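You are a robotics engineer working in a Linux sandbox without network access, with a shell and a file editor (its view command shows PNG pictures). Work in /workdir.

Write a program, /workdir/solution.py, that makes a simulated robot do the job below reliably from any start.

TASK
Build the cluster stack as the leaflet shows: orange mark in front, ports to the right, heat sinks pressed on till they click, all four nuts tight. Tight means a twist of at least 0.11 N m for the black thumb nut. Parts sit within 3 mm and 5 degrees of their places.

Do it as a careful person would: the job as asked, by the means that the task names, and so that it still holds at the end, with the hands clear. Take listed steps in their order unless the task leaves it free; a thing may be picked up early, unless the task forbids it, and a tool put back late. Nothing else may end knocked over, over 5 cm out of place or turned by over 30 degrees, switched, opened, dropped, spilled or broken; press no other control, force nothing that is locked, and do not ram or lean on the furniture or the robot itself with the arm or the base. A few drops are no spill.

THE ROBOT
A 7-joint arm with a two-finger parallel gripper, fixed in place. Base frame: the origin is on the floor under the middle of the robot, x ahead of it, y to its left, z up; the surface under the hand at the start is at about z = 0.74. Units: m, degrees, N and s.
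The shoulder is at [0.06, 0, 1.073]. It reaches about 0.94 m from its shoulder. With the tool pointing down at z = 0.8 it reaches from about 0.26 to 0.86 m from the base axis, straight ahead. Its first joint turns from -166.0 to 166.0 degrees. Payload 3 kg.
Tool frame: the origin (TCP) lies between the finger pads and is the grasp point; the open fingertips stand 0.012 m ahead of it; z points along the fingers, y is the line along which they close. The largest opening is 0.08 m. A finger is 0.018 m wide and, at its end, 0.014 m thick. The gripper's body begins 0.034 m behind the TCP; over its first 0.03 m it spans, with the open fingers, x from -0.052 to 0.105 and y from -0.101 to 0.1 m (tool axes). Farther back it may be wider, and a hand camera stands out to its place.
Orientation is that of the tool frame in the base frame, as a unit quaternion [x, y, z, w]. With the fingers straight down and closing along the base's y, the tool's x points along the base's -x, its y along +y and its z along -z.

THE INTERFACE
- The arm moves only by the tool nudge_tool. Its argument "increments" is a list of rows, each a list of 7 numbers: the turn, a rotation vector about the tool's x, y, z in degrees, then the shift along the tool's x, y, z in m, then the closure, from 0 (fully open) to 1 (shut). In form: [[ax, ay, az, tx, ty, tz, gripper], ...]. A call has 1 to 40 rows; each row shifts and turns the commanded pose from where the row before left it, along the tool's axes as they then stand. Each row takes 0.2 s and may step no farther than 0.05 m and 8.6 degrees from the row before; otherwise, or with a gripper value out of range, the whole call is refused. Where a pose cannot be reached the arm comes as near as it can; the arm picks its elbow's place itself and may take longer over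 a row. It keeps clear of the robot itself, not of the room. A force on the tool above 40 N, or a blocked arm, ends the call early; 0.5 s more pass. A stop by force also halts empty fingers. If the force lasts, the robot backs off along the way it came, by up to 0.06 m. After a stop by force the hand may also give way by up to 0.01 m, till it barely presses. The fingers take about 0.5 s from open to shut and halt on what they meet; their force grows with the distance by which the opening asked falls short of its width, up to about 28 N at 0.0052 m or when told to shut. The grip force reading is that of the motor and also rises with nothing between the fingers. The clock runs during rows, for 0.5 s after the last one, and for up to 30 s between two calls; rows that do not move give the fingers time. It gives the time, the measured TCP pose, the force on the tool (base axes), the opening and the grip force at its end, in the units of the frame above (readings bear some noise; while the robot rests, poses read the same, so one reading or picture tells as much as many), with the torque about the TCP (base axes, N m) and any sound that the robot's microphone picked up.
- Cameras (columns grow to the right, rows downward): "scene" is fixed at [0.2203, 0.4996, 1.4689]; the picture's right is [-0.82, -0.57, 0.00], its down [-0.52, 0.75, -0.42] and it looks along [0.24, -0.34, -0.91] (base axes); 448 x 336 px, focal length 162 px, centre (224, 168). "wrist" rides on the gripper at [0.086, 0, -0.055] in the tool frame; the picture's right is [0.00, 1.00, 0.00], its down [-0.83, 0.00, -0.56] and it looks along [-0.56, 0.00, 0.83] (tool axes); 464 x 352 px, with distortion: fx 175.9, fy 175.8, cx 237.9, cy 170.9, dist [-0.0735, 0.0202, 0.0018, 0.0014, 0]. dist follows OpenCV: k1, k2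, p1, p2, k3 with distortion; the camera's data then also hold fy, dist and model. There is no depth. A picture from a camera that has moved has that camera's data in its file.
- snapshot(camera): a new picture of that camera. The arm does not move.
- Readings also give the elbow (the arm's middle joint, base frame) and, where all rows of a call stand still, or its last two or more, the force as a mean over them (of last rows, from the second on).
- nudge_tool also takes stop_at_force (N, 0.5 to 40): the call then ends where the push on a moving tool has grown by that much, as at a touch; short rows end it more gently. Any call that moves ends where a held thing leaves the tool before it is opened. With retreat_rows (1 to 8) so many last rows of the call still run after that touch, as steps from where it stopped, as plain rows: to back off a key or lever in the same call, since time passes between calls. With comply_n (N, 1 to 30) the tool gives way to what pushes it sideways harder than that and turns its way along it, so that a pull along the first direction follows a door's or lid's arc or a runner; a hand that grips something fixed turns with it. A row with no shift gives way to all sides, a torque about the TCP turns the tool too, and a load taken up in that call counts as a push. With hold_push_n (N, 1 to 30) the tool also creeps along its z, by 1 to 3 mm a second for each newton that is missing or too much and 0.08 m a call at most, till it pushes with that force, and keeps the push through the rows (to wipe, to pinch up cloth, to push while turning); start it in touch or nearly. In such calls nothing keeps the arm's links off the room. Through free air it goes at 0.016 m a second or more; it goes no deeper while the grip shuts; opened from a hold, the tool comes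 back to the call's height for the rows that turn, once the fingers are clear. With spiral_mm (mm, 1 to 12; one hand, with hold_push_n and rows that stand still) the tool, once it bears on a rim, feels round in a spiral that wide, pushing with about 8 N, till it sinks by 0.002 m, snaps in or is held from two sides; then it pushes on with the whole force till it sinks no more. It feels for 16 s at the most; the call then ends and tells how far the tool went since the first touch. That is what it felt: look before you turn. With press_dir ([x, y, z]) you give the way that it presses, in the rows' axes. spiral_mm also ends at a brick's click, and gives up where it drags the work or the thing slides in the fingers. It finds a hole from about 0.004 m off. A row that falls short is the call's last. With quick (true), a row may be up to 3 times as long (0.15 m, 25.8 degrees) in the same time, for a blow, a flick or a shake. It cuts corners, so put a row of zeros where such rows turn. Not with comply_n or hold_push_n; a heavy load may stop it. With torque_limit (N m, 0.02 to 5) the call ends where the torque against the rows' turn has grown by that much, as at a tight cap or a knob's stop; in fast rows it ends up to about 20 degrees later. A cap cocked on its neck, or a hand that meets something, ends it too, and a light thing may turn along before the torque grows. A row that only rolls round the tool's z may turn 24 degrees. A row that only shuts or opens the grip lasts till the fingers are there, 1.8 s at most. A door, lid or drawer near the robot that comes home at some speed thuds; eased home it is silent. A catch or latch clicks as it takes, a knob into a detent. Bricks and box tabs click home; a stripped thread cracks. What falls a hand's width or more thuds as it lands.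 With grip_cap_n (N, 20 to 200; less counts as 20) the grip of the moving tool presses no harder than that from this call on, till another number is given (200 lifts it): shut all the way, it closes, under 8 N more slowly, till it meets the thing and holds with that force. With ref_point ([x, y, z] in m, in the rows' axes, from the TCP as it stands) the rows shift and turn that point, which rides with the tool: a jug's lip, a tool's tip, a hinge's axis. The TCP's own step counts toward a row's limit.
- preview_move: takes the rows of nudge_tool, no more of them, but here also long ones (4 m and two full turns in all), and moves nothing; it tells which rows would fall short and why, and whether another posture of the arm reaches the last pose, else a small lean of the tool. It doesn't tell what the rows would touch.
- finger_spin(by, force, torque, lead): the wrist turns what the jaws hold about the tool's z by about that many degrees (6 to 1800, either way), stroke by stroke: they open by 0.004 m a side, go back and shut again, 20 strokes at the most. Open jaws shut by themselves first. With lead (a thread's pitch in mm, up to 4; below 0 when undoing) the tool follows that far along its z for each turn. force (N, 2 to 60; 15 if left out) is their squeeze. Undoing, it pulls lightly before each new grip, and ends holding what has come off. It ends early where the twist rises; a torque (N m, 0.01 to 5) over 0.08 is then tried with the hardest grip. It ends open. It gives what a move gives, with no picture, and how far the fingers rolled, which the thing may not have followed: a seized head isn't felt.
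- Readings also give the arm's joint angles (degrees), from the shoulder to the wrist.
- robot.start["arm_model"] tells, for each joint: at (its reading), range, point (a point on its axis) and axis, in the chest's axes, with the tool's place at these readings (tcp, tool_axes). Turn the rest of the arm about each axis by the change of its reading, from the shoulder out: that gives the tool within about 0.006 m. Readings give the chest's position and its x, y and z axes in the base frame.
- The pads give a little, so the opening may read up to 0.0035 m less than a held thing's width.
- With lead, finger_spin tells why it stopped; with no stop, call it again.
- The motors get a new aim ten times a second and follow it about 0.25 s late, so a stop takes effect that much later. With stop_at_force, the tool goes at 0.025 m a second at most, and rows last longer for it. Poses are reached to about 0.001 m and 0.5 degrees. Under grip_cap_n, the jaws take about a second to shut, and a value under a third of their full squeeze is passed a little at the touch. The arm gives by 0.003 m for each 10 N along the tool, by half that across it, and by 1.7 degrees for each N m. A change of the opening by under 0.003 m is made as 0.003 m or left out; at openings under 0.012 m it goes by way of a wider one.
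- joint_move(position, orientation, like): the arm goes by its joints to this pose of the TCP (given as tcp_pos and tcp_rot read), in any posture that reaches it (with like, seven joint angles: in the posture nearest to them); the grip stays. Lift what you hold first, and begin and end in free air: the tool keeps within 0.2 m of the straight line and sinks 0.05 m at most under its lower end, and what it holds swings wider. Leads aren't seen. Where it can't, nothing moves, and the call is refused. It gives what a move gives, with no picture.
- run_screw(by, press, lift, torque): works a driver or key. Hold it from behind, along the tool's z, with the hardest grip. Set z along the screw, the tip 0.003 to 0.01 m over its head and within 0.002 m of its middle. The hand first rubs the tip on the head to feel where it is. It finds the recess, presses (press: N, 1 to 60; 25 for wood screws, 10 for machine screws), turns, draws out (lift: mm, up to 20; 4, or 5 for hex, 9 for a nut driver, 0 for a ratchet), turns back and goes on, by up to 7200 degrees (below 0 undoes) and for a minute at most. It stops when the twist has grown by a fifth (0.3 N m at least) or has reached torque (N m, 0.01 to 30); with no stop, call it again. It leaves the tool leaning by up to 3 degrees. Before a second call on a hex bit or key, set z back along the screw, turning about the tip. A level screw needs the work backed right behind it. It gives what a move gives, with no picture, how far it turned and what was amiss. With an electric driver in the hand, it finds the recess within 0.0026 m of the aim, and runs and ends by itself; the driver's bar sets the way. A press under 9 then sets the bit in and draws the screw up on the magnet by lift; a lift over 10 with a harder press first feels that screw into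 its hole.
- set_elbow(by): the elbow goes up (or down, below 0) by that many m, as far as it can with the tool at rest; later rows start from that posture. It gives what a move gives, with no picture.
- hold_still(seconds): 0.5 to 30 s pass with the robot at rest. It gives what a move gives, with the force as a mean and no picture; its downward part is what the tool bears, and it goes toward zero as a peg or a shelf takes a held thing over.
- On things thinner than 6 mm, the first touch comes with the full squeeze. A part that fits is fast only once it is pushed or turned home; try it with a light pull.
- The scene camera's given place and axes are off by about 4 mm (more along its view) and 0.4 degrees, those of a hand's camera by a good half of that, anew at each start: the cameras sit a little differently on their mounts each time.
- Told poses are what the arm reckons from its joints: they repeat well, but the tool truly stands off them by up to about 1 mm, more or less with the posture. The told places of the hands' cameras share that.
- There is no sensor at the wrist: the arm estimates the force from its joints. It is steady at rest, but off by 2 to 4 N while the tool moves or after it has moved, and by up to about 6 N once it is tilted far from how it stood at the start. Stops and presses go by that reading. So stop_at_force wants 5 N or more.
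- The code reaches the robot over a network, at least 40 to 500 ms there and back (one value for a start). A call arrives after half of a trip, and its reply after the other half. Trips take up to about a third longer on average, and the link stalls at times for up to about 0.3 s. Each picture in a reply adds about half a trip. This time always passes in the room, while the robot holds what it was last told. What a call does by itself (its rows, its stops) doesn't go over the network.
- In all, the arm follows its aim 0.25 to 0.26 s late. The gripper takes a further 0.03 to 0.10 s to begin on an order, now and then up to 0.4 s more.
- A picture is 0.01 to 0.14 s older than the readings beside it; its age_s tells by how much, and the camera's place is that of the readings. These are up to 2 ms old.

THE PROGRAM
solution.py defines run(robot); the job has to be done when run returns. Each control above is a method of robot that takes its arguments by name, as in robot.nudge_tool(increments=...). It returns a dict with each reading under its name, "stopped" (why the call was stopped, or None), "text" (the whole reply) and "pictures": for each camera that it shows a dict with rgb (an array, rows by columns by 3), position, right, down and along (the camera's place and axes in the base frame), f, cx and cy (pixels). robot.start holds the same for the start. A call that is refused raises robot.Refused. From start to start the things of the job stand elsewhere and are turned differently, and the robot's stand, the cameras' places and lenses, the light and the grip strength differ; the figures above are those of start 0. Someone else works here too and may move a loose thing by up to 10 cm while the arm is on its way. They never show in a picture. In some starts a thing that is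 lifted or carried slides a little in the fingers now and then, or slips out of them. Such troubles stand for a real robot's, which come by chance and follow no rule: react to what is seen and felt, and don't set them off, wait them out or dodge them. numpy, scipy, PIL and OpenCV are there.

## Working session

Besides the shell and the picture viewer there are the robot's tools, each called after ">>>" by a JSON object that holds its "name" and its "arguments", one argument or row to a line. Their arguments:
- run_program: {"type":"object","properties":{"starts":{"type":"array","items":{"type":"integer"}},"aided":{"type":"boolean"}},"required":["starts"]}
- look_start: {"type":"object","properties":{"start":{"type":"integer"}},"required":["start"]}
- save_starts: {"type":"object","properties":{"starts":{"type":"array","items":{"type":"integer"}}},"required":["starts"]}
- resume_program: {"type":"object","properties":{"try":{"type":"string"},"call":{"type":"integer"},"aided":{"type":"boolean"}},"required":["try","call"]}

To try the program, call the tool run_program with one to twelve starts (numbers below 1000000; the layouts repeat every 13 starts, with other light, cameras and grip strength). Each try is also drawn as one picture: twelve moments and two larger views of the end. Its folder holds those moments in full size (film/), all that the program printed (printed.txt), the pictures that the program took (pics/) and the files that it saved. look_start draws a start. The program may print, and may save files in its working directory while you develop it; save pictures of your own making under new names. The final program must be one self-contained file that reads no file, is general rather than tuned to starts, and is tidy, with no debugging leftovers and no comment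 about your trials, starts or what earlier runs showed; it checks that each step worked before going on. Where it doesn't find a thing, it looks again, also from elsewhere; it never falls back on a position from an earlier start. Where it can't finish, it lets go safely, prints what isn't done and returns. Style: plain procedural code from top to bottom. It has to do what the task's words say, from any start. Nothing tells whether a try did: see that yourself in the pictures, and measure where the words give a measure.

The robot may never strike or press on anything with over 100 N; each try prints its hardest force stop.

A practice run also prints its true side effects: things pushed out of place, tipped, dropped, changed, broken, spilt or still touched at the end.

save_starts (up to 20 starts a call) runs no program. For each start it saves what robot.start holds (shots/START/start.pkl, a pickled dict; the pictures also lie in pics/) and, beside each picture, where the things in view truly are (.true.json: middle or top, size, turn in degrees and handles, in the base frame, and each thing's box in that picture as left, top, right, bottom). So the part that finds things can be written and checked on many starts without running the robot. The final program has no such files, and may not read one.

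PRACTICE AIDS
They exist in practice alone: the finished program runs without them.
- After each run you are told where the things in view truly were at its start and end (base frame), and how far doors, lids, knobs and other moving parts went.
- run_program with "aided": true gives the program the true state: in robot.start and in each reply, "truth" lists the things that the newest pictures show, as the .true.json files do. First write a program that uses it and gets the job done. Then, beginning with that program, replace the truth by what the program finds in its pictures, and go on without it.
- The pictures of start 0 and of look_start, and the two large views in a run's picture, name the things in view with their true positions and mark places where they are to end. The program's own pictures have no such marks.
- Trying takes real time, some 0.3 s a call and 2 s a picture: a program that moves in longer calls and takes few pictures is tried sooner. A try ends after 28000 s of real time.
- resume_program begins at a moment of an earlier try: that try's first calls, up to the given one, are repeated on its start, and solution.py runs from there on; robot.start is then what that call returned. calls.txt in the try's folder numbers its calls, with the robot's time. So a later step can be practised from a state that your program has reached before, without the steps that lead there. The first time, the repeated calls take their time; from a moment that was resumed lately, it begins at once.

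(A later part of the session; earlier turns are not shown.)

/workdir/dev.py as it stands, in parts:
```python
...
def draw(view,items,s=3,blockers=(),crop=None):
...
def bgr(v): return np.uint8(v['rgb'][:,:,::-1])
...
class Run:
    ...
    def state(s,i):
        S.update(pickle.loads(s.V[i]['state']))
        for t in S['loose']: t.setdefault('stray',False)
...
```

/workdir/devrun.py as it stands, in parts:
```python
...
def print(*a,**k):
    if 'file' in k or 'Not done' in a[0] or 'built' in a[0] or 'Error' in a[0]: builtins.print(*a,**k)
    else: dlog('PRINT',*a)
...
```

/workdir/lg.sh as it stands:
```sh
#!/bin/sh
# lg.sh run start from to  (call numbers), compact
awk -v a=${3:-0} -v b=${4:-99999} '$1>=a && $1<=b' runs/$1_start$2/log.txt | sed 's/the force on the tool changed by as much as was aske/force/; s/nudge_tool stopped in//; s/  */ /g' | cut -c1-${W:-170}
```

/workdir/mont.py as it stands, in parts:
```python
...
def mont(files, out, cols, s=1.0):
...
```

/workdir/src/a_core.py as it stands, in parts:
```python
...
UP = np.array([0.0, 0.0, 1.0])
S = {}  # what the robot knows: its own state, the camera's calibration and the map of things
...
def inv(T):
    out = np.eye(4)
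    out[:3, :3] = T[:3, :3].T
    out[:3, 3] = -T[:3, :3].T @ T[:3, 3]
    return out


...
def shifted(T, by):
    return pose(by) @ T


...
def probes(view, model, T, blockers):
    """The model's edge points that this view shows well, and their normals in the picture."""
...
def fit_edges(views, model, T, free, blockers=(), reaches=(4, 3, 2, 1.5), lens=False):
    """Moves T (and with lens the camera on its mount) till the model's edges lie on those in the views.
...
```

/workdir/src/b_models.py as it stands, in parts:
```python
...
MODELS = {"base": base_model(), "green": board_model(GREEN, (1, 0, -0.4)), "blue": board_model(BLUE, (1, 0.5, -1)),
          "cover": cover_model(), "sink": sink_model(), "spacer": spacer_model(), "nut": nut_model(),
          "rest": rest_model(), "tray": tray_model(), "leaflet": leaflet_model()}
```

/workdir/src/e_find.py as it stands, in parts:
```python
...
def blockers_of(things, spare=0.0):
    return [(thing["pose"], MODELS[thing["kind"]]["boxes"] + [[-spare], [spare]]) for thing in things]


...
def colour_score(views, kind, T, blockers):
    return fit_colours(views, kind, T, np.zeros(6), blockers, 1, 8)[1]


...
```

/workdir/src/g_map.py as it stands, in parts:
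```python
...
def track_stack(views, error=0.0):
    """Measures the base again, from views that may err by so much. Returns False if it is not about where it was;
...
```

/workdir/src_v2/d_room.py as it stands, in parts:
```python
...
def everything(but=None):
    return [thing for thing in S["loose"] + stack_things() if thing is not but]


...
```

>>> {"name": "run_program", "arguments": {
  "starts": [104,106,107,108,109,110,111,112,113,114,115,116],
  "aided": true
}}

```text
start 104: the program ran to its end; ended at 938 s after 506 calls; force stops 0; side effects: none; picture: runs/031_start104/film.png
truly, at the start (base frame, m): cluster base middle [0.344, 0.427, 0.781], turned 120.0 degrees; green node board middle [0.473, 0.31, 0.749], turned -74.0 degrees; white spacer middle [0.293, 0.634, 0.751], turned 78.0 degrees; white spacer middle [0.168, 0.523, 0.751], turned 51.0 degrees; white spacer middle [0.391, 0.565, 0.751], turned 43.0 degrees; white spacer middle [0.262, 0.742, 0.751], turned -74.0 degrees; blue node board middle [0.481, 0.644, 0.765], turned 133.0 degrees; white spacer middle [0.22, 0.511, 0.751], turned -76.0 degrees; white spacer middle [0.186, 0.586, 0.751], turned 39.0 degrees; white spacer middle [0.245, 0.665, 0.751], turned -21.0 degrees; white spacer middle [0.469, 0.522, 0.751], turned -88.0 degrees; vented cover middle [0.572, 0.569, 0.758], turned -45.0 degrees; clip-on heat sink middle [0.526, 0.398, 0.747], turned -125.0 degrees; clip-on heat sink middle [0.627, 0.423, 0.747], turned 119.0 degrees; grey tray middle [0.138, 0.817, 0.752], turned -45.0 degrees
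truly, at the end (base frame, m): cluster base middle [0.344, 0.427, 0.781], turned 120.0 degrees; green node board middle [0.344, 0.428, 0.771], turned 120.0 degrees; white spacer middle [0.344, 0.382, 0.798], turned 71.0 degrees; white spacer middle [0.344, 0.382, 0.774], turned 33.0 degrees; white spacer middle [0.262, 0.742, 0.751], turned -74.0 degrees; blue node board middle [0.343, 0.428, 0.794], turned 120.0 degrees; white spacer middle [0.306, 0.45, 0.774], turned -83.0 degrees; white spacer middle [0.305, 0.45, 0.798], turned 29.0 degrees; white spacer middle [0.383, 0.404, 0.798], turned -12.0 degrees; vented cover middle [0.572, 0.569, 0.758], turned -45.0 degrees; clip-on heat sink middle [0.349, 0.421, 0.795], turned 120.0 degrees; black thumb nut middle [0.569, 0.371, 0.745], turned -71.0 degrees; black thumb nut middle [0.515, 0.309, 0.745], turned -71.0 degrees; black thumb nut middle [0.505, 0.208, 0.745], turned -29.0 degrees
truly, parts that move: charger lid turns from 0 (shut) to 110 (open) degrees: -0 at the start, -0 to -0 on the way, -0 at the end; kitchen scale tare button slides from 0 (shut) to 2 (open) mm: -0 at the start, -0 to -0 on the way, -0 at the end
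Not done: spacer, spacer, cover, nut, nut, nut, nut

start 106: the program ran to its end; ended at 2205 s after 871 calls; force stops 0; side effects: none; picture: runs/031_start106/film.png
truly, at the start (base frame, m): cluster base middle [0.369, 0.493, 0.781], turned -133.0 degrees; green node board middle [0.552, 0.361, 0.749], turned 76.0 degrees; white spacer middle [0.217, 0.724, 0.751], turned 63.0 degrees; white spacer middle [0.145, 0.669, 0.751], turned -139.0 degrees; white spacer middle [0.343, 0.664, 0.751], turned 111.0 degrees; white spacer middle [0.602, 0.5, 0.751], turned -52.0 degrees; blue node board middle [0.238, 0.57, 0.749], turned 114.0 degrees; white spacer middle [0.373, 0.698, 0.751], turned -64.0 degrees; white spacer middle [0.503, 0.511, 0.751], turned -157.0 degrees; white spacer middle [0.477, 0.464, 0.751], turned -100.0 degrees; white spacer middle [0.469, 0.601, 0.751], turned -9.0 degrees; vented cover middle [0.505, 0.663, 0.758], turned -44.0 degrees; clip-on heat sink middle [0.534, 0.482, 0.747], turned -57.0 degrees; clip-on heat sink middle [0.646, 0.459, 0.747], turned -75.0 degrees; black thumb nut middle [0.429, 0.57, 0.745], turned -23.0 degrees; black thumb nut middle [0.417, 0.355, 0.745], turned -25.0 degrees
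truly, at the end (base frame, m): cluster base middle [0.369, 0.489, 0.781], turned -33.0 degrees; green node board middle [0.369, 0.489, 0.771], turned -33.0 degrees; white spacer middle [0.389, 0.45, 0.798], turned 173.0 degrees; white spacer middle [0.389, 0.449, 0.775], turned -132.0 degrees; blue node board middle [0.369, 0.489, 0.794], turned -33.0 degrees; vented cover middle [0.369, 0.489, 0.811], turned -33.0 degrees; clip-on heat sink middle [0.361, 0.492, 0.795], turned 57.0 degrees; black thumb nut middle [0.348, 0.528, 0.818], turned -147.0 degrees; black thumb nut middle [0.413, 0.486, 0.818], turned 83.0 degrees; black thumb nut middle [0.324, 0.492, 0.818], turned -46.0 degrees; black thumb nut middle [0.389, 0.449, 0.818], turned 44.0 degrees; board rest middle [0.505, 0.663, 0.748], turned -44.0 degrees; cluster leaflet middle [0.561, 0.818, 0.873], turned -45.0 degrees
truly, parts that move: charger lid turns from 0 (shut) to 110 (open) degrees: -0 at the start, -0 to -0 on the way, -0 at the end; kitchen scale tare button slides from 0 (shut) to 2 (open) mm: -0 at the start, -0 to -0 on the way, -0 at the end
The stack is built and its nuts are tight.

start 107: the program ran to its end; ended at 2295 s after 862 calls; force stops 0; side effects: none; picture: runs/031_start107/film.png
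truly, at the start (base frame, m): cluster base middle [0.726, 0.013, 0.781], turned 78.0 degrees; green node board middle [0.882, -0.201, 0.757], turned -74.0 degrees; white spacer middle [0.621, 0.233, 0.751], turned 29.0 degrees; white spacer middle [0.576, 0.048, 0.751], turned 153.0 degrees; white spacer middle [0.652, 0.255, 0.751], turned -105.0 degrees; blue node board middle [0.741, -0.166, 0.749], turned -113.0 degrees; white spacer middle [0.665, 0.15, 0.751], turned 107.0 degrees; vented cover middle [0.894, -0.045, 0.758], turned -79.0 degrees; clip-on heat sink middle [0.796, -0.113, 0.747], turned -120.0 degrees; clip-on heat sink middle [0.852, -0.249, 0.747], turned 103.0 degrees; black thumb nut middle [0.704, -0.134, 0.745], turned -15.0 degrees; black thumb nut middle [0.745, -0.229, 0.745], turned -62.0 degrees; black thumb nut middle [0.653, -0.214, 0.745], turned -88.0 degrees; kitchen scale tare button middle [0.445, -0.649, 0.759], slid to -0.0 (shut 0.0, open 0.002)
truly, at the end (base frame, m): cluster base middle [0.725, 0.013, 0.781], turned -87.0 degrees; green node board middle [0.725, 0.011, 0.771], turned -87.0 degrees; blue node board middle [0.726, 0.011, 0.794], turned -87.0 degrees; white spacer middle [0.706, -0.027, 0.798], turned 109.0 degrees; white spacer middle [0.7, 0.051, 0.775], turned 98.0 degrees; white spacer middle [0.701, 0.051, 0.798], turned 149.0 degrees; white spacer middle [0.705, -0.028, 0.775], turned -85.0 degrees; vented cover middle [0.725, 0.013, 0.811], turned 93.0 degrees; clip-on heat sink middle [0.723, 0.02, 0.795], turned -86.0 degrees; black thumb nut middle [0.749, -0.025, 0.818], turned 61.0 degrees; black thumb nut middle [0.701, 0.051, 0.818], turned 154.0 degrees; black thumb nut middle [0.705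, -0.027, 0.818], turned 138.0 degrees; black thumb nut middle [0.745, 0.053, 0.818], turned 112.0 degrees; board rest middle [0.894, -0.045, 0.748], turned -79.0 degrees; cluster leaflet middle [1.094, 0.09, 0.873], turned -94.0 degrees
truly, parts that move: kitchen scale tare button slides from 0 (shut) to 2 (open) mm: -0 at the start, -0 to -0 on the way, -0 at the end
The stack is built and its nuts are tight.

start 108: the program ran to its end; ended at 2268 s after 859 calls; force stops 0; side effects: none; picture: runs/031_start108/film.png
truly, at the start (base frame, m): cluster base middle [0.663, 0.104, 0.781], turned -100.0 degrees; green node board middle [0.709, -0.189, 0.749], turned 173.0 degrees; white spacer middle [0.746, 0.152, 0.751], turned -53.0 degrees; white spacer middle [0.671, 0.212, 0.751], turned 170.0 degrees; white spacer middle [0.777, 0.025, 0.751], turned 135.0 degrees; white spacer middle [0.783, -0.052, 0.751], turned 106.0 degrees; blue node board middle [0.921, -0.096, 0.768], turned 65.0 degrees; white spacer middle [0.798, 0.079, 0.751], turned -179.0 degrees; white spacer middle [0.779, 0.12, 0.751], turned 172.0 degrees; white spacer middle [0.789, 0.16, 0.751], turned -28.0 degrees; white spacer middle [0.747, 0.255, 0.751], turned 152.0 degrees; vented cover middle [0.907, 0.013, 0.758], turned -81.0 degrees; clip-on heat sink middle [0.826, -0.041, 0.747], turned -165.0 degrees; clip-on heat sink middle [0.814, -0.179, 0.747], turned -127.0 degrees; black thumb nut middle [0.619, -0.004, 0.745], turned 109.0 degrees; black thumb nut middle [0.709, -0.008, 0.745], turned -72.0 degrees
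truly, at the end (base frame, m): cluster base middle [0.66, 0.104, 0.781], turned -83.0 degrees; green node board middle [0.66, 0.103, 0.771], turned -83.0 degrees; white spacer middle [0.643, 0.063, 0.775], turned 141.0 degrees; white spacer middle [0.643, 0.062, 0.798], turned 123.0 degrees; blue node board middle [0.66, 0.103, 0.794], turned -83.0 degrees; white spacer middle [0.633, 0.14, 0.798], turned -161.0 degrees; vented cover middle [0.66, 0.104, 0.811], turned -83.0 degrees; clip-on heat sink middle [0.657, 0.111, 0.795], turned -173.0 degrees; black thumb nut middle [0.686, 0.068, 0.818], turned 114.0 degrees; black thumb nut middle [0.643, 0.063, 0.818], turned -109.0 degrees; black thumb nut middle [0.633, 0.14, 0.818], turned -92.0 degrees; black thumb nut middle [0.677, 0.145, 0.818], turned -33.0 degrees; board rest middle [0.914, 0.014, 0.748], turned -81.0 degrees
truly, parts that move: kitchen scale tare button slides from 0 (shut) to 2 (open) mm: -0 at the start, -0 to -0 on the way, -0 at the end
The stack is built and its nuts are tight.

start 109: the program ran to its end; ended at 1936 s after 858 calls; force stops 0; side effects: none; picture: runs/031_start109/film.png
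truly, at the start (base frame, m): cluster base middle [0.667, 0.281, 0.781], turned 37.0 degrees; green node board middle [0.757, 0.132, 0.755], turned 38.0 degrees; white spacer middle [0.468, 0.517, 0.751], turned -49.0 degrees; white spacer middle [0.347, 0.424, 0.751], turned 99.0 degrees; white spacer middle [0.459, 0.327, 0.751], turned 4.0 degrees; white spacer middle [0.586, 0.398, 0.751], turned -152.0 degrees; blue node board middle [0.725, 0.453, 0.765], turned -50.0 degrees; white spacer middle [0.596, 0.214, 0.751], turned -4.0 degrees; white spacer middle [0.536, 0.485, 0.751], turned 145.0 degrees; white spacer middle [0.474, 0.405, 0.751], turned -1.0 degrees; white spacer middle [0.583, 0.331, 0.751], turned 39.0 degrees; vented cover middle [0.808, 0.355, 0.758], turned -50.0 degrees; clip-on heat sink middle [0.755, 0.24, 0.747], turned -34.0 degrees; clip-on heat sink middle [0.852, 0.216, 0.747], turned -72.0 degrees; black thumb nut middle [0.681, 0.176, 0.745], turned -45.0 degrees; black thumb nut middle [0.612, 0.171, 0.745], turned -25.0 degrees
truly, at the end (base frame, m): cluster base middle [0.665, 0.28, 0.781], turned -62.0 degrees; green node board middle [0.665, 0.28, 0.771], turned -62.0 degrees; white spacer middle [0.663, 0.236, 0.798], turned -121.0 degrees; white spacer middle [0.627, 0.305, 0.775], turned -109.0 degrees; white spacer middle [0.664, 0.235, 0.775], turned -30.0 degrees; blue node board middle [0.665, 0.28, 0.794], turned -63.0 degrees; white spacer middle [0.627, 0.305, 0.798], turned 23.0 degrees; vented cover middle [0.665, 0.28, 0.811], turned 117.0 degrees; clip-on heat sink middle [0.659, 0.287, 0.795], turned 118.0 degrees; black thumb nut middle [0.627, 0.305, 0.818], turned 180.0 degrees; black thumb nut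 middle [0.702, 0.256, 0.818], turned -129.0 degrees; black thumb nut middle [0.666, 0.325, 0.818], turned -137.0 degrees; black thumb nut middle [0.663, 0.236, 0.818], turned -175.0 degrees; board rest middle [0.808, 0.355, 0.748], turned -50.0 degrees; cluster leaflet middle [0.924, 0.495, 0.873], turned -43.0 degrees
truly, parts that move: kitchen scale tare button slides from 0 (shut) to 2 (open) mm: -0 at the start, -0 to -0 on the way, -0 at the end
The stack is built and its nuts are tight.

start 110: the program ran to its end; ended at 2291 s after 840 calls; force stops 0; side effects: none; picture: runs/031_start110/film.png
truly, at the start (base frame, m): cluster base middle [0.397, 0.406, 0.781], turned 151.0 degrees; green node board middle [0.614, 0.415, 0.758], turned 87.0 degrees; white spacer middle [0.516, 0.482, 0.751], turned -162.0 degrees; white spacer middle [0.279, 0.332, 0.751], turned -114.0 degrees; white spacer middle [0.206, 0.605, 0.751], turned 36.0 degrees; white spacer middle [0.403, 0.502, 0.751], turned -138.0 degrees; blue node board middle [0.35, 0.627, 0.765], turned -142.0 degrees; white spacer middle [0.453, 0.546, 0.751], turned 121.0 degrees; white spacer middle [0.407, 0.537, 0.751], turned -27.0 degrees; white spacer middle [0.311, 0.504, 0.751], turned -77.0 degrees; white spacer middle [0.525, 0.57, 0.751], turned -52.0 degrees; vented cover middle [0.454, 0.618, 0.758], turned 1.0 degrees; clip-on heat sink middle [0.599, 0.552, 0.747], turned 11.0 degrees; clip-on heat sink middle [0.67, 0.537, 0.747], turned -147.0 degrees; black thumb nut middle [0.598, 0.483, 0.745], turned 19.0 degrees; black thumb nut middle [0.681, 0.392, 0.745], turned -25.0 degrees
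truly, at the end (base frame, m): cluster base middle [0.391, 0.399, 0.781], turned -40.0 degrees; green node board middle [0.392, 0.398, 0.771], turned -40.0 degrees; white spacer middle [0.347, 0.408, 0.798], turned 132.0 degrees; white spacer middle [0.347, 0.407, 0.775], turned -169.0 degrees; blue node board middle [0.392, 0.399, 0.794], turned -40.0 degrees; white spacer middle [0.406, 0.357, 0.775], turned 125.0 degrees; white spacer middle [0.407, 0.357, 0.798], turned 113.0 degrees; vented cover middle [0.392, 0.398, 0.811], turned -41.0 degrees; clip-on heat sink middle [0.384, 0.403, 0.795], turned 50.0 degrees; black thumb nut middle [0.347, 0.407, 0.818], turned -162.0 degrees; black thumb nut middle [0.435, 0.39, 0.818], turned 158.0 degrees; black thumb nut middle [0.376, 0.441, 0.819], turned -173.0 degrees; black thumb nut middle [0.407, 0.357, 0.818], turned 85.0 degrees; board rest middle [0.454, 0.618, 0.748], turned 1.0 degrees
truly, parts that move: kitchen scale tare button slides from 0 (shut) to 2 (open) mm: -0 at the start, -0 to -0 on the way, -0 at the end
The stack is built and its nuts are tight.

start 111: the program ran to its end; ended at 2163 s after 967 calls; force stops 0; side effects: none; picture: runs/031_start111/film.png
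truly, at the start (base frame, m): cluster base middle [0.415, 0.299, 0.781], turned 132.0 degrees; green node board middle [0.678, 0.279, 0.763], turned 31.0 degrees; white spacer middle [0.541, 0.476, 0.751], turned 17.0 degrees; white spacer middle [0.604, 0.402, 0.751], turned 32.0 degrees; white spacer middle [0.486, 0.441, 0.751], turned -68.0 degrees; blue node board middle [0.758, 0.398, 0.76], turned 126.0 degrees; white spacer middle [0.676, 0.509, 0.751], turned 11.0 degrees; white spacer middle [0.47, 0.374, 0.751], turned -25.0 degrees; vented cover middle [0.598, 0.508, 0.758], turned -41.0 degrees; clip-on heat sink middle [0.721, 0.248, 0.747], turned -36.0 degrees; black thumb nut middle [0.567, 0.31, 0.745], turned -59.0 degrees; black thumb nut middle [0.527, 0.206, 0.745], turned -35.0 degrees; black thumb nut middle [0.604, 0.135, 0.745], turned -72.0 degrees; black thumb nut middle [0.562, 0.181, 0.745], turned -48.0 degrees
truly, at the end (base frame, m): cluster base middle [0.406, 0.298, 0.781], turned -49.0 degrees; green node board middle [0.407, 0.297, 0.771], turned -49.0 degrees; white spacer middle [0.364, 0.313, 0.798], turned 134.0 degrees; blue node board middle [0.407, 0.297, 0.794], turned -49.0 degrees; white spacer middle [0.415, 0.254, 0.798], turned -18.0 degrees; white spacer middle [0.415, 0.254, 0.775], turned -89.0 degrees; vented cover middle [0.406, 0.298, 0.811], turned 131.0 degrees; clip-on heat sink middle [0.399, 0.302, 0.795], turned 131.0 degrees; black thumb nut middle [0.397, 0.341, 0.818], turned 116.0 degrees; black thumb nut middle [0.448, 0.283, 0.818], turned -174.0 degrees; black thumb nut middle [0.415, 0.254, 0.818], turned 133.0 degrees; black thumb nut middle [0.364, 0.312, 0.818], turned 145.0 degrees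; board rest middle [0.598, 0.508, 0.748], turned -41.0 degrees
truly, parts that move: kitchen scale tare button slides from 0 (shut) to 2 (open) mm: -0 at the start, -0 to -0 on the way, -0 at the end
The stack is built and its nuts are tight.

start 112: the program ran to its end; ended at 2108 s after 810 calls; force stops 0; side effects: none; picture: runs/031_start112/film.png
truly, at the start (base frame, m): cluster base middle [0.493, 0.3, 0.781], turned -33.0 degrees; green node board middle [0.768, 0.222, 0.749], turned -125.0 degrees; white spacer middle [0.622, 0.152, 0.751], turned 108.0 degrees; white spacer middle [0.462, 0.208, 0.751], turned 154.0 degrees; white spacer middle [0.448, 0.421, 0.751], turned 164.0 degrees; white spacer middle [0.402, 0.371, 0.751], turned 146.0 degrees; blue node board middle [0.461, 0.573, 0.749], turned -121.0 degrees; white spacer middle [0.355, 0.524, 0.751], turned -116.0 degrees; white spacer middle [0.549, 0.548, 0.751], turned 104.0 degrees; white spacer middle [0.533, 0.168, 0.751], turned -174.0 degrees; white spacer middle [0.36, 0.425, 0.751], turned 50.0 degrees; vented cover middle [0.626, 0.407, 0.758], turned -45.0 degrees; clip-on heat sink middle [0.619, 0.236, 0.747], turned -36.0 degrees; clip-on heat sink middle [0.695, 0.189, 0.747], turned -59.0 degrees; black thumb nut middle [0.555, 0.134, 0.745], turned -105.0 degrees; black thumb nut middle [0.653, 0.209, 0.745], turned 86.0 degrees
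truly, at the end (base frame, m): cluster base middle [0.491, 0.297, 0.781], turned -53.0 degrees; green node board middle [0.491, 0.297, 0.771], turned -53.0 degrees; white spacer middle [0.497, 0.252, 0.775], turned 131.0 degrees; blue node board middle [0.491, 0.296, 0.794], turned -53.0 degrees; white spacer middle [0.45, 0.315, 0.798], turned 161.0 degrees; white spacer middle [0.496, 0.253, 0.798], turned 71.0 degrees; vented cover middle [0.491, 0.298, 0.811], turned -53.0 degrees; clip-on heat sink middle [0.484, 0.302, 0.795], turned -53.0 degrees; black thumb nut middle [0.532, 0.279, 0.818], turned -122.0 degrees; black thumb nut middle [0.485, 0.342, 0.818], turned 79.0 degrees; black thumb nut middle [0.496, 0.253, 0.818], turned -108.0 degrees; black thumb nut middle [0.45, 0.315, 0.818], turned -26.0 degrees; board rest middle [0.626, 0.407, 0.748], turned -45.0 degrees; cluster leaflet middle [0.753, 0.56, 0.873], turned -54.0 degrees
The stack is built and its nuts are tight.

start 113: the program ran to its end; ended at 1832 s after 784 calls; force stops 0; side effects: none; picture: runs/031_start113/film.png
truly, at the start (base frame, m): cluster base middle [0.438, 0.512, 0.781], turned -115.0 degrees; green node board middle [0.6, 0.327, 0.754], turned 79.0 degrees; white spacer middle [0.354, 0.576, 0.751], turned -13.0 degrees; white spacer middle [0.282, 0.704, 0.751], turned -72.0 degrees; white spacer middle [0.3, 0.543, 0.751], turned 76.0 degrees; blue node board middle [0.446, 0.712, 0.765], turned -48.0 degrees; white spacer middle [0.222, 0.647, 0.751], turned 75.0 degrees; white spacer middle [0.559, 0.507, 0.751], turned 159.0 degrees; white spacer middle [0.25, 0.732, 0.751], turned 89.0 degrees; vented cover middle [0.533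, 0.617, 0.758], turned -48.0 degrees; clip-on heat sink middle [0.543, 0.43, 0.747], turned -56.0 degrees; clip-on heat sink middle [0.637, 0.413, 0.747], turned -177.0 degrees; black thumb nut middle [0.457, 0.361, 0.745], turned -28.0 degrees; black thumb nut middle [0.494, 0.381, 0.745], turned -57.0 degrees; black thumb nut middle [0.465, 0.314, 0.745], turned -27.0 degrees
truly, at the end (base frame, m): cluster base middle [0.438, 0.509, 0.781], turned -39.0 degrees; green node board middle [0.439, 0.508, 0.771], turned -39.0 degrees; white spacer middle [0.395, 0.516, 0.798], turned -93.0 degrees; blue node board middle [0.439, 0.509, 0.794], turned -39.0 degrees; white spacer middle [0.454, 0.468, 0.775], turned 177.0 degrees; white spacer middle [0.455, 0.468, 0.798], turned -170.0 degrees; vented cover middle [0.439, 0.509, 0.811], turned -39.0 degrees; clip-on heat sink middle [0.431, 0.513, 0.795], turned -39.0 degrees; black thumb nut middle [0.422, 0.55, 0.818], turned 35.0 degrees; black thumb nut middle [0.482, 0.502, 0.818], turned 22.0 degrees; black thumb nut middle [0.394, 0.516, 0.818], turned 54.0 degrees; black thumb nut middle [0.455, 0.467, 0.818], turned 20.0 degrees; board rest middle [0.533, 0.617, 0.748], turned -48.0 degrees; cluster leaflet middle [0.735, 0.735, 0.873], turned -37.0 degrees
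truly, parts that move: charger lid turns from 0 (shut) to 110 (open) degrees: -0 at the start, -0 to -0 on the way, -0 at the end; kitchen scale tare button slides from 0 (shut) to 2 (open) mm: -0 at the start, -0 to -0 on the way, -0 at the end
The stack is built and its nuts are tight.

start 114: the program ran to its end; ended at 2147 s after 873 calls; force stops 0; side effects: none; picture: runs/031_start114/film.png
truly, at the start (base frame, m): cluster base middle [0.37, 0.413, 0.781], turned 107.0 degrees; green node board middle [0.707, 0.617, 0.757], turned -129.0 degrees; white spacer middle [0.361, 0.56, 0.751], turned -97.0 degrees; white spacer middle [0.563, 0.511, 0.751], turned -61.0 degrees; blue node board middle [0.268, 0.641, 0.762], turned 147.0 degrees; white spacer middle [0.482, 0.574, 0.751], turned 84.0 degrees; vented cover middle [0.443, 0.636, 0.758], turned 3.0 degrees; clip-on heat sink middle [0.629, 0.488, 0.747], turned 29.0 degrees; clip-on heat sink middle [0.676, 0.569, 0.747], turned 14.0 degrees; black thumb nut middle [0.49, 0.458, 0.745], turned 37.0 degrees; black thumb nut middle [0.513, 0.361, 0.745], turned 34.0 degrees; black thumb nut middle [0.667, 0.371, 0.745], turned 22.0 degrees; black thumb nut middle [0.626, 0.408, 0.745], turned 12.0 degrees
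truly, at the end (base frame, m): cluster base middle [0.368, 0.407, 0.781], turned -35.0 degrees; green node board middle [0.369, 0.407, 0.771], turned -35.0 degrees; white spacer middle [0.387, 0.366, 0.798], turned 134.0 degrees; blue node board middle [0.368, 0.407, 0.794], turned -35.0 degrees; white spacer middle [0.388, 0.367, 0.775], turned -3.0 degrees; white spacer middle [0.324, 0.412, 0.798], turned -39.0 degrees; vented cover middle [0.367, 0.408, 0.811], turned -35.0 degrees; clip-on heat sink middle [0.36, 0.41, 0.795], turned 145.0 degrees; black thumb nut middle [0.323, 0.412, 0.818], turned 157.0 degrees; black thumb nut middle [0.412, 0.403, 0.818], turned -81.0 degrees; black thumb nut middle [0.387, 0.367, 0.818], turned -104.0 degrees; black thumb nut middle [0.348, 0.448, 0.818], turned -128.0 degrees; board rest middle [0.443, 0.636, 0.748], turned 3.0 degrees
truly, parts that move: kitchen scale tare button slides from 0 (shut) to 2 (open) mm: -0 at the start, -0 to -0 on the way, -0 at the end
The stack is built and its nuts are tight.

start 115: the program ran to its end; ended at 1947 s after 830 calls; force stops 0; side effects: none; picture: runs/031_start115/film.png
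truly, at the start (base frame, m): cluster base middle [0.404, 0.556, 0.781], turned -47.0 degrees; green node board middle [0.636, 0.4, 0.76], turned -146.0 degrees; white spacer middle [0.356, 0.706, 0.751], turned -115.0 degrees; white spacer middle [0.436, 0.426, 0.751], turned -59.0 degrees; white spacer middle [0.368, 0.413, 0.751], turned -174.0 degrees; white spacer middle [0.505, 0.559, 0.751], turned -92.0 degrees; blue node board middle [0.275, 0.592, 0.749], turned -135.0 degrees; white spacer middle [0.485, 0.472, 0.751], turned 120.0 degrees; white spacer middle [0.19, 0.62, 0.751], turned 154.0 degrees; white spacer middle [0.373, 0.473, 0.751], turned 78.0 degrees; white spacer middle [0.131, 0.656, 0.751], turned 78.0 degrees; vented cover middle [0.531, 0.675, 0.758], turned -39.0 degrees; clip-on heat sink middle [0.487, 0.608, 0.747], turned -15.0 degrees; clip-on heat sink middle [0.614, 0.423, 0.747], turned -76.0 degrees; black thumb nut middle [0.406, 0.384, 0.745], turned -81.0 degrees; black thumb nut middle [0.541, 0.514, 0.745], turned -45.0 degrees
truly, at the end (base frame, m): cluster base middle [0.398, 0.553, 0.781], turned -32.0 degrees; green node board middle [0.399, 0.553, 0.771], turned -32.0 degrees; white spacer middle [0.353, 0.555, 0.798], turned -67.0 degrees; blue node board middle [0.399, 0.552, 0.794], turned -32.0 degrees; white spacer middle [0.42, 0.514, 0.775], turned 117.0 degrees; white spacer middle [0.42, 0.514, 0.798], turned 56.0 degrees; vented cover middle [0.398, 0.554, 0.811], turned -32.0 degrees; clip-on heat sink middle [0.391, 0.555, 0.795], turned -122.0 degrees; black thumb nut middle [0.377, 0.593, 0.818], turned -13.0 degrees; black thumb nut middle [0.443, 0.551, 0.818], turned -68.0 degrees; black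 thumb nut middle [0.354, 0.555, 0.818], turned -3.0 degrees; black thumb nut middle [0.42, 0.514, 0.818], turned 19.0 degrees; board rest middle [0.531, 0.675, 0.748], turned -39.0 degrees; cluster leaflet middle [0.612, 0.864, 0.873], turned -51.0 degrees
truly, parts that move: charger lid turns from 0 (shut) to 110 (open) degrees: -0 at the start, -0 to -0 on the way, -0 at the end; kitchen scale tare button slides from 0 (shut) to 2 (open) mm: -0 at the start, -0 to -0 on the way, -0 at the end
The stack is built and its nuts are tight.

start 116: the program ran to its end; ended at 1895 s after 862 calls; force stops 0; side effects: none; picture: runs/031_start116/film.png
truly, at the start (base frame, m): cluster base middle [0.462, 0.484, 0.781], turned -63.0 degrees; green node board middle [0.684, 0.436, 0.769], turned 27.0 degrees; white spacer middle [0.322, 0.481, 0.751], turned -53.0 degrees; white spacer middle [0.32, 0.601, 0.751], turned -176.0 degrees; white spacer middle [0.388, 0.372, 0.751], turned 127.0 degrees; white spacer middle [0.242, 0.552, 0.751], turned 44.0 degrees; blue node board middle [0.34, 0.751, 0.752], turned -67.0 degrees; white spacer middle [0.316, 0.531, 0.751], turned 7.0 degrees; white spacer middle [0.305, 0.57, 0.751], turned 128.0 degrees; white spacer middle [0.358, 0.401, 0.751], turned 29.0 degrees; white spacer middle [0.279, 0.48, 0.751], turned -65.0 degrees; vented cover middle [0.506, 0.613, 0.758], turned -40.0 degrees; clip-on heat sink middle [0.539, 0.368, 0.747], turned -73.0 degrees; clip-on heat sink middle [0.675, 0.446, 0.747], turned -66.0 degrees; black thumb nut middle [0.561, 0.436, 0.745], turned 21.0 degrees; black thumb nut middle [0.487, 0.332, 0.745], turned 26.0 degrees
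truly, at the end (base frame, m): cluster base middle [0.463, 0.483, 0.781], turned -41.0 degrees; green node board middle [0.464, 0.483, 0.771], turned -41.0 degrees; white spacer middle [0.477, 0.44, 0.798], turned 176.0 degrees; white spacer middle [0.419, 0.492, 0.798], turned 93.0 degrees; blue node board middle [0.463, 0.483, 0.794], turned -41.0 degrees; white spacer middle [0.477, 0.44, 0.775], turned -78.0 degrees; vented cover middle [0.463, 0.483, 0.811], turned -41.0 degrees; clip-on heat sink middle [0.455, 0.487, 0.795], turned -41.0 degrees; black thumb nut middle [0.448, 0.525, 0.818], turned -13.0 degrees; black thumb nut middle [0.419, 0.492, 0.818], turned 42.0 degrees; black thumb nut middle [0.478, 0.441, 0.818], turned -3.0 degrees; black thumb nut middle [0.507, 0.474, 0.818], turned -50.0 degrees; board rest middle [0.506, 0.613, 0.748], turned -40.0 degrees; cluster leaflet middle [0.592, 0.772, 0.873], turned -49.0 degrees
The stack is built and its nuts are tight.
```

```bash
cd /workdir; grep -n "PRINT\|Traceback" runs/031_start*/log.txt | sed 's/  */ /g; s/runs.031_start//; s/.log.txt//' | cut -c1-120; W=170 sh lg.sh 031 104 400 520
```

```text
104:121: 486 880 PRINT spacer: it is not on its seat
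104:126: 488 893 PRINT spacer: the arm was stopped on its way
104:131: 490 897 PRINT spacer: the arm was stopped on its way
104:136: 492 902 PRINT spacer: the arm was stopped on its way
104:141: 494 907 PRINT spacer: the arm was stopped on its way
104:146: 496 913 PRINT spacer: the arm was stopped on its way
104:151: 498 919 PRINT spacer: the arm was stopped on its way
104:156: 500 924 PRINT spacer: the arm was stopped on its way
104:161: 502 930 PRINT spacer: the arm was stopped on its way
104:166: 504 935 PRINT spacer: the arm was stopped on its way
107:22: 109 223 PRINT green: it slipped out of the fingers
107:110: 398 758 PRINT spacer: it is not to be seen where it was
107:151: 552 1030 PRINT cover: it slipped out of the fingers
107:161: 567 1058 PRINT cover: it is not on its seat
108:17: 106 207 PRINT sink: it has been moved
109:162: 580 876 PRINT cover: it does not go on
111:187: 782 1714 PRINT nut: the fingers did not close on it
111:192: 793 1731 PRINT nut: it is not to be seen where it was
113:17: 98 185 PRINT sink: it is not to be seen where it was
114:26: 134 228 PRINT sink: it slipped out of the fingers
114:36: 149 254 PRINT sink: it is not on its seat
115:29: 153 243 PRINT sink: it did not click
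115:71: 279 435 PRINT spacer: it is not to be seen where it was
 407 738 fit_stack -> v166 n3 [0.1 0.1 0.1] y0.1 t0.0 0.75
 407 738 fit_seated -> v166 spacer [ 0.5 0.1 -0.7] y-0.0 t0.0 0.90
 407 738 install v167 spacer [-39. 22. 47.2] real 649
 413 750 locate -> spacer [292.9 633.7 739.8] y0.0 t0.0 s1.72
 413 750 plan_grasp -> grasp w12 slant0 lean0 lead7.5 r0 k0 gap15.0 reach121 c0.0
 423 765 grip v173 moved 0.06 sup 0.88 [ 0.6 0. 25.2] lean 0.0
 425 769 fit_stack -> v174 n1 [0.5 0.6 0. ] y0.3 t0.0 0.72
 431 774 line_up -> v178
 440 794 fit_stack -> v180 n3 [-0.2 0. 0. ] y-0.0 t0.0 0.76
 440 794 fit_seated -> v180 spacer [ 0.1 0.5 -0.9] y-0.0 t0.0 0.96
 440 794 install v181 spacer [-39. -22. 47.2] real 692
 447 808 locate -> spacer [245.5 665.4 739.9] y0.0 t0.0 s1.73
 447 808 plan_grasp -> grasp w12 slant0 lean0 lead7.5 r0 k0 gap15.0 reach106 c0.0
 459 825 grip v188 moved 0.44 sup 0.90 [ 0.3 -0.1 25. ] lean 0.0
 461 830 fit_stack -> v189 n1 [-0.2 0.1 -0.1] y0.3 t0.0 0.79
 465 833 line_up -> v192
 474 853 fit_stack -> v194 n3 [-0. -0.2 0. ] y0.1 t0.0 0.75
 474 853 fit_seated -> v194 spacer None 0.70
 474 853 find_astray v195 STRAY spacer [382.6 403.9 792. ] y9.7 t0.2 s2.00 |true d[ 0.4 0.1 -5. ] t0 y-12.0
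 480 864 fit_stack -> v197 n3 [0. 0.3 0. ] y-0.1 t0.0 0.79
 480 864 detect_strays -> v195-197 
 486 880 fit_stack -> v200 n3 [-0.2 0.2 0. ] y0.1 t0.0 0.75
 486 880 detect_strays -> v195-200 STRAY spacer [160.9 156.6 745.7] y88.0 t90.0 s1.23 |true d[182.7 214.4 28.3] t0 y33.0
 486 880 find_astray -> STRAY spacer [160.9 156.6 745.7] y88.0 t90.0 s1.23 |true d[182.7 214.4 28.3] t0 y33.0
 486 880 MISHAP it is not on its seat v201
 486 880 PRINT spacer: it is not on its seat
 486 880 recover v201 
 487 889 install v201 spacer [-39. -22. 47.2] real 771
 488 889 ! nudge_tool None REACH F [1.0, -0.3, 1.7] w 0.019 at [193.7 205.8 957. ] q7 88.7 Tz 0.02 0.09
 488 893 MISHAP the arm was stopped on its way v201
 488 893 PRINT spacer: the arm was stopped on its way
 488 893 recover v201 
 489 895 install v201 spacer [-39. -22. 47.2] real 774
 490 895 ! nudge_tool None REACH F [0.8, 1.2, -0.7] w 0.019 at [182.5 191.3 987.1] q7 102.0 Tz -0.03 -0.07
 490 897 MISHAP the arm was stopped on its way v201
 490 897 PRINT spacer: the arm was stopped on its way
 490 897 recover v201 
 491 899 install v201 spacer [-39. -22. 47.2] real 776
 492 899 ! nudge_tool None REACH F [1.0, 1.0, 2.1] w 0.019 at [ 161.2 167.4 1018.8] q7 67.6 Tz -0.09 0.0
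 492 902 MISHAP the arm was stopped on its way v201
 492 902 PRINT spacer: the arm was stopped on its way
 492 902 recover v201 
 493 904 install v201 spacer [-39. -22. 47.2] real 779
 494 904 ! nudge_tool None REACH F [0.5, -0.4, 1.4] w 0.019 at [ 160.8 167.9 1039.7] q7 92.6 Tz -0.07 -0.09
 494 907 MISHAP the arm was stopped on its way v201
 494 907 PRINT spacer: the arm was stopped on its way
 494 907 recover v201 
 495 909 install v201 spacer [-39. -22. 47.2] real 782
 496 909 ! nudge_tool None REACH F [0.9, -0.7, 1.7] w 0.019 at [ 161.1 167.7 1033.6] q7 74.5 Tz -0.1 -0.07
 496 913 MISHAP the arm was stopped on its way v201
 496 913 PRINT spacer: the arm was stopped on its way
 496 913 recover v201 
 497 915 install v201 spacer [-39. -22. 47.2] real 785
 498 915 ! nudge_tool None REACH F [-0.3, 0.6, 0.6] w 0.019 at [ 161.4 168.1 1040.2] q7 107.4 Tz -0.15 0.05
 498 919 MISHAP the arm was stopped on its way v201
 498 919 PRINT spacer: the arm was stopped on its way
 498 919 recover v201 
 499 920 install v201 spacer [-39. -22. 47.2] real 788
 500 920 ! nudge_tool None REACH F [1.7, 1.0, 1.5] w 0.019 at [ 162.1 168.9 1016. ] q7 67.6 Tz -0.07 -0.04
 500 924 MISHAP the arm was stopped on its way v201
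 500 924 PRINT spacer: the arm was stopped on its way
 500 924 recover v201 
 501 926 install v201 spacer [-39. -22. 47.2] real 792
 502 926 ! nudge_tool None REACH F [0.1, 0.8, 3.2] w 0.019 at [ 161.5 167.1 1040.3] q7 92.7 Tz -0.07 -0.11
 502 930 MISHAP the arm was stopped on its way v201
 502 930 PRINT spacer: the arm was stopped on its way
 502 930 recover v201 
 503 932 install v201 spacer [-39. -22. 47.2] real 795
 504 932 ! nudge_tool None REACH F [-0.3, 0.5, 2.1] w 0.019 at [ 161.7 167.3 1032.6] q7 75.5 Tz -0.02 -0.02
 504 935 MISHAP the arm was stopped on its way v201
 504 935 PRINT spacer: the arm was stopped on its way
 504 935 recover v201 
 506 938 end real 798 cpu 51 mem 193
```

```bash
cd /workdir; W=170 sh lg.sh 031 110 600 900 | grep -v "fit_stack\|plan_grasp\|line_up\|grip v"
```

```text
 605 1367 locate -> nut [596.9 483.4 740. ] y0.0 t0.0 s1.90
 622 1390 ! row 9: force F [0.7, -0.6, 1.4] w 0.0172 at [438. 404.3 831.1] q7 -29.6 Tz 0.17 0.04
 623 1394 ! finger_spin None F [-0.2, -0.6, 0.2] w 0.0281 at [437.7 404.8 829.5] 1240.0 q7 119.1 Tz 0.04 0.13
 624 1462 ! finger_spin the twist at the wrist rose to the torque asked for F [0.0, -0.7, -0.2] w 0.0277 at [437.9 404.3 828.6] 943.0 q7 -44.3 Tz 0.13 0.21
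 626 1539 spin -> True
 632 1551 fit_seated -> v255 nut [-0.3 -0.6 -0.5] y-0.0 t0.0 0.89
 632 1551 install v256 nut [-39. 22. 73.2] real 1843
 638 1564 detect_strays -> v256-258 STRAY nut [710.4 445.5 740. ] y3.5 t0.0 s1.28 |true d[ 1.6 -0.5 -0.5] t0 y-22.0
 638 1564 locate -> STRAY nut [710.4 445.5 740. ] y3.5 t0.0 s1.28 |true d[ 1.6 -0.5 -0.5] t0 y-22.0
 655 1596 ! row 9: force F [-0.3, -0.6, 1.3] w 0.0168 at [417.9 363.1 832.1] q7 -18.6 Tz 0.01 0.16
 656 1599 ! finger_spin None F [-0.2, -0.1, -0.7] w 0.0271 at [417.9 362.1 830. ] 1070.0 q7 118.9 Tz 0.16 0.01
 657 1660 ! finger_spin None F [-0.9, 0.1, -0.5] w 0.0281 at [416.6 359. 828.6] 1080.0 q7 118.8 Tz 0.01 0.15
 658 1727 ! finger_spin the twist at the wrist rose to the torque asked for F [-0.1, -0.1, -0.5] w 0.0284 at [416. 359.4 828.5] 232.0 q7 -73.1 Tz 0.15 0.1
 660 1790 spin -> True
 678 1827 fit_seated -> v274 nut [-0.1 0.2 -0.3] y-0.0 t0.0 0.83
 678 1827 install v275 nut [ 39. -22. 73.2] real 2299
 684 1841 locate -> nut [733.4 481.3 739.9] y0.0 t0.0 s1.70
 685 1841 preview every row is in reach
 686 1841 preview every row is in reach
 687 1841 preview every row is in reach
 688 1841 preview every row is in reach
 698 1859 put_aside v282 
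 699 1859 preview every row is in reach
 711 1884 locate -> nut [657.9 430.4 739.9] y0.0 t0.0 s1.86
 730 1910 ! row 9: force F [0.7, 0.9, 1.0] w 0.0172 at [368.4 434.7 831.7] q7 -25.6 Tz 0.15 0.15
 731 1913 ! finger_spin None F [-0.7, -0.4, -0.4] w 0.0271 at [368.8 436.9 828.7] 1060.0 q7 119.0 Tz 0.15 0.17
 732 1972 ! finger_spin None F [-0.5, 0.2, 0.7] w 0.0281 at [368.7 436.7 828.3] 1080.0 q7 119.0 Tz 0.17 0.08
 733 2040 ! finger_spin the twist at the wrist rose to the torque asked for F [-0.3, 0.7, 1.6] w 0.0281 at [368.2 436. 828.5] 251.0 q7 -132.7 Tz 0.08 -0.03
 735 2092 spin -> True
 741 2103 fit_seated -> v296 nut [ 0. -0.2 -0.7] y-0.0 t0.0 0.88
 741 2103 turn_to_front v297 
 769 2160 tighten v307 [39. 22. 73.2] y0.0 t0.0
 776 2172 fit_seated -> v309 nut [ 0.2 -0. -0.5] y0.0 t0.0 0.90
 787 2188 ! row 2: the torque grew by the amount asked; the commanded p F [0.2, 0.5, 0.7] w 0.0168 at [435.3 389.8 827.8] q7 -36.1 Tz -0.11 -0.01
 789 2192 tighten v313 [-39. -22. 73.2] y0.0 t0.0
 796 2205 fit_seated -> v315 nut [ 0. 0. -0.3] y0.0 t0.0 0.87
 805 2220 ! row 3: the torque grew by the amount asked; the commanded p F [-1.0, 1.2, 0.7] w 0.0168 at [347.1 407.5 828. ] q7 -34.4 Tz 0.0 0.12
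 807 2225 tighten v318 [-39. 22. 73.2] y0.0 t0.0
 814 2238 fit_seated -> v320 nut [ 0.2 -0.2 -0.7] y0.0 t0.0 0.86
 821 2251 ! row 3: the torque grew by the amount asked; the commanded p F [0.7, 0.7, 1.8] w 0.0168 at [375.3 440.7 827.8] q7 -33.7 Tz 0.16 0.11
 823 2256 tighten v322 [ 39. -22. 73.2] y0.0 t0.0
 830 2269 fit_seated -> v324 nut [ 0. 0. -0.6] y0.0 t0.0 0.83
 837 2282 ! row 10: the torque grew by the amount asked; the commanded F [-0.2, 0.6, 0.7] w 0.0168 at [406.3 357. 828.1] q7 -25.4 Tz 0.03 0.1
 840 2290 end real 3005 cpu 60 mem 193
```

```bash
cd /workdir; cat > t1.py <<'E'
from dev import *
r=Run(31,104); r.state(194); V=r[192:195]; track_stack(V)
seat=S['stack'][-1][1]; S['stack']=S['stack'][:-1]; bl=blockers_of(everything()); P=S['base']['pose']@seat
ims=[]
for rise in (0,4,9):
    T,s=fit_edges(V,MODELS['spacer'],shifted(P,rise*UP),[1,1,3,0,0,0],bl); print(rise,(inv(P)@T)[:3,3],s,colour_score(V,'spacer',T,bl))
    if rise==0: ims+=[draw(v,[(MODELS['spacer'],T)],6,bl,crop=400) for v in V]
for v in V: print([round(fit_edges([v],MODELS['spacer'],P,[1,1,3,0,0,0],bl)[1],2),len(probes(v,MODELS['spacer'],P,bl)[0])])
ims+=[cv2.resize(bgr(r[i]),(400,400)) for i in (198,199,200)]
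mont.mont(ims,'v/a.png',3,1)
E
python3 t1.py
```

```text
0 [ 0.06  0.07 -1.67] 0.684931506849315 0.04764105698942192
4 [-0.03 -0.36  0.93] 0.505050505050505 -0.01451324540179727
9 [-0.05  0.28  7.52] 0.4703087885985745 0.04884754204174038
[np.float64(0.51), 41]
[np.float64(0.84), 44]
[np.float64(0.2), 6]
```

View /workdir/v/a.png

```text
read_image /workdir/v/a.png failed: ret.returncode=1, ret.stderr=b'convert: the picture is 8352x4224 pixels; each side may be at most 4096\n'
```

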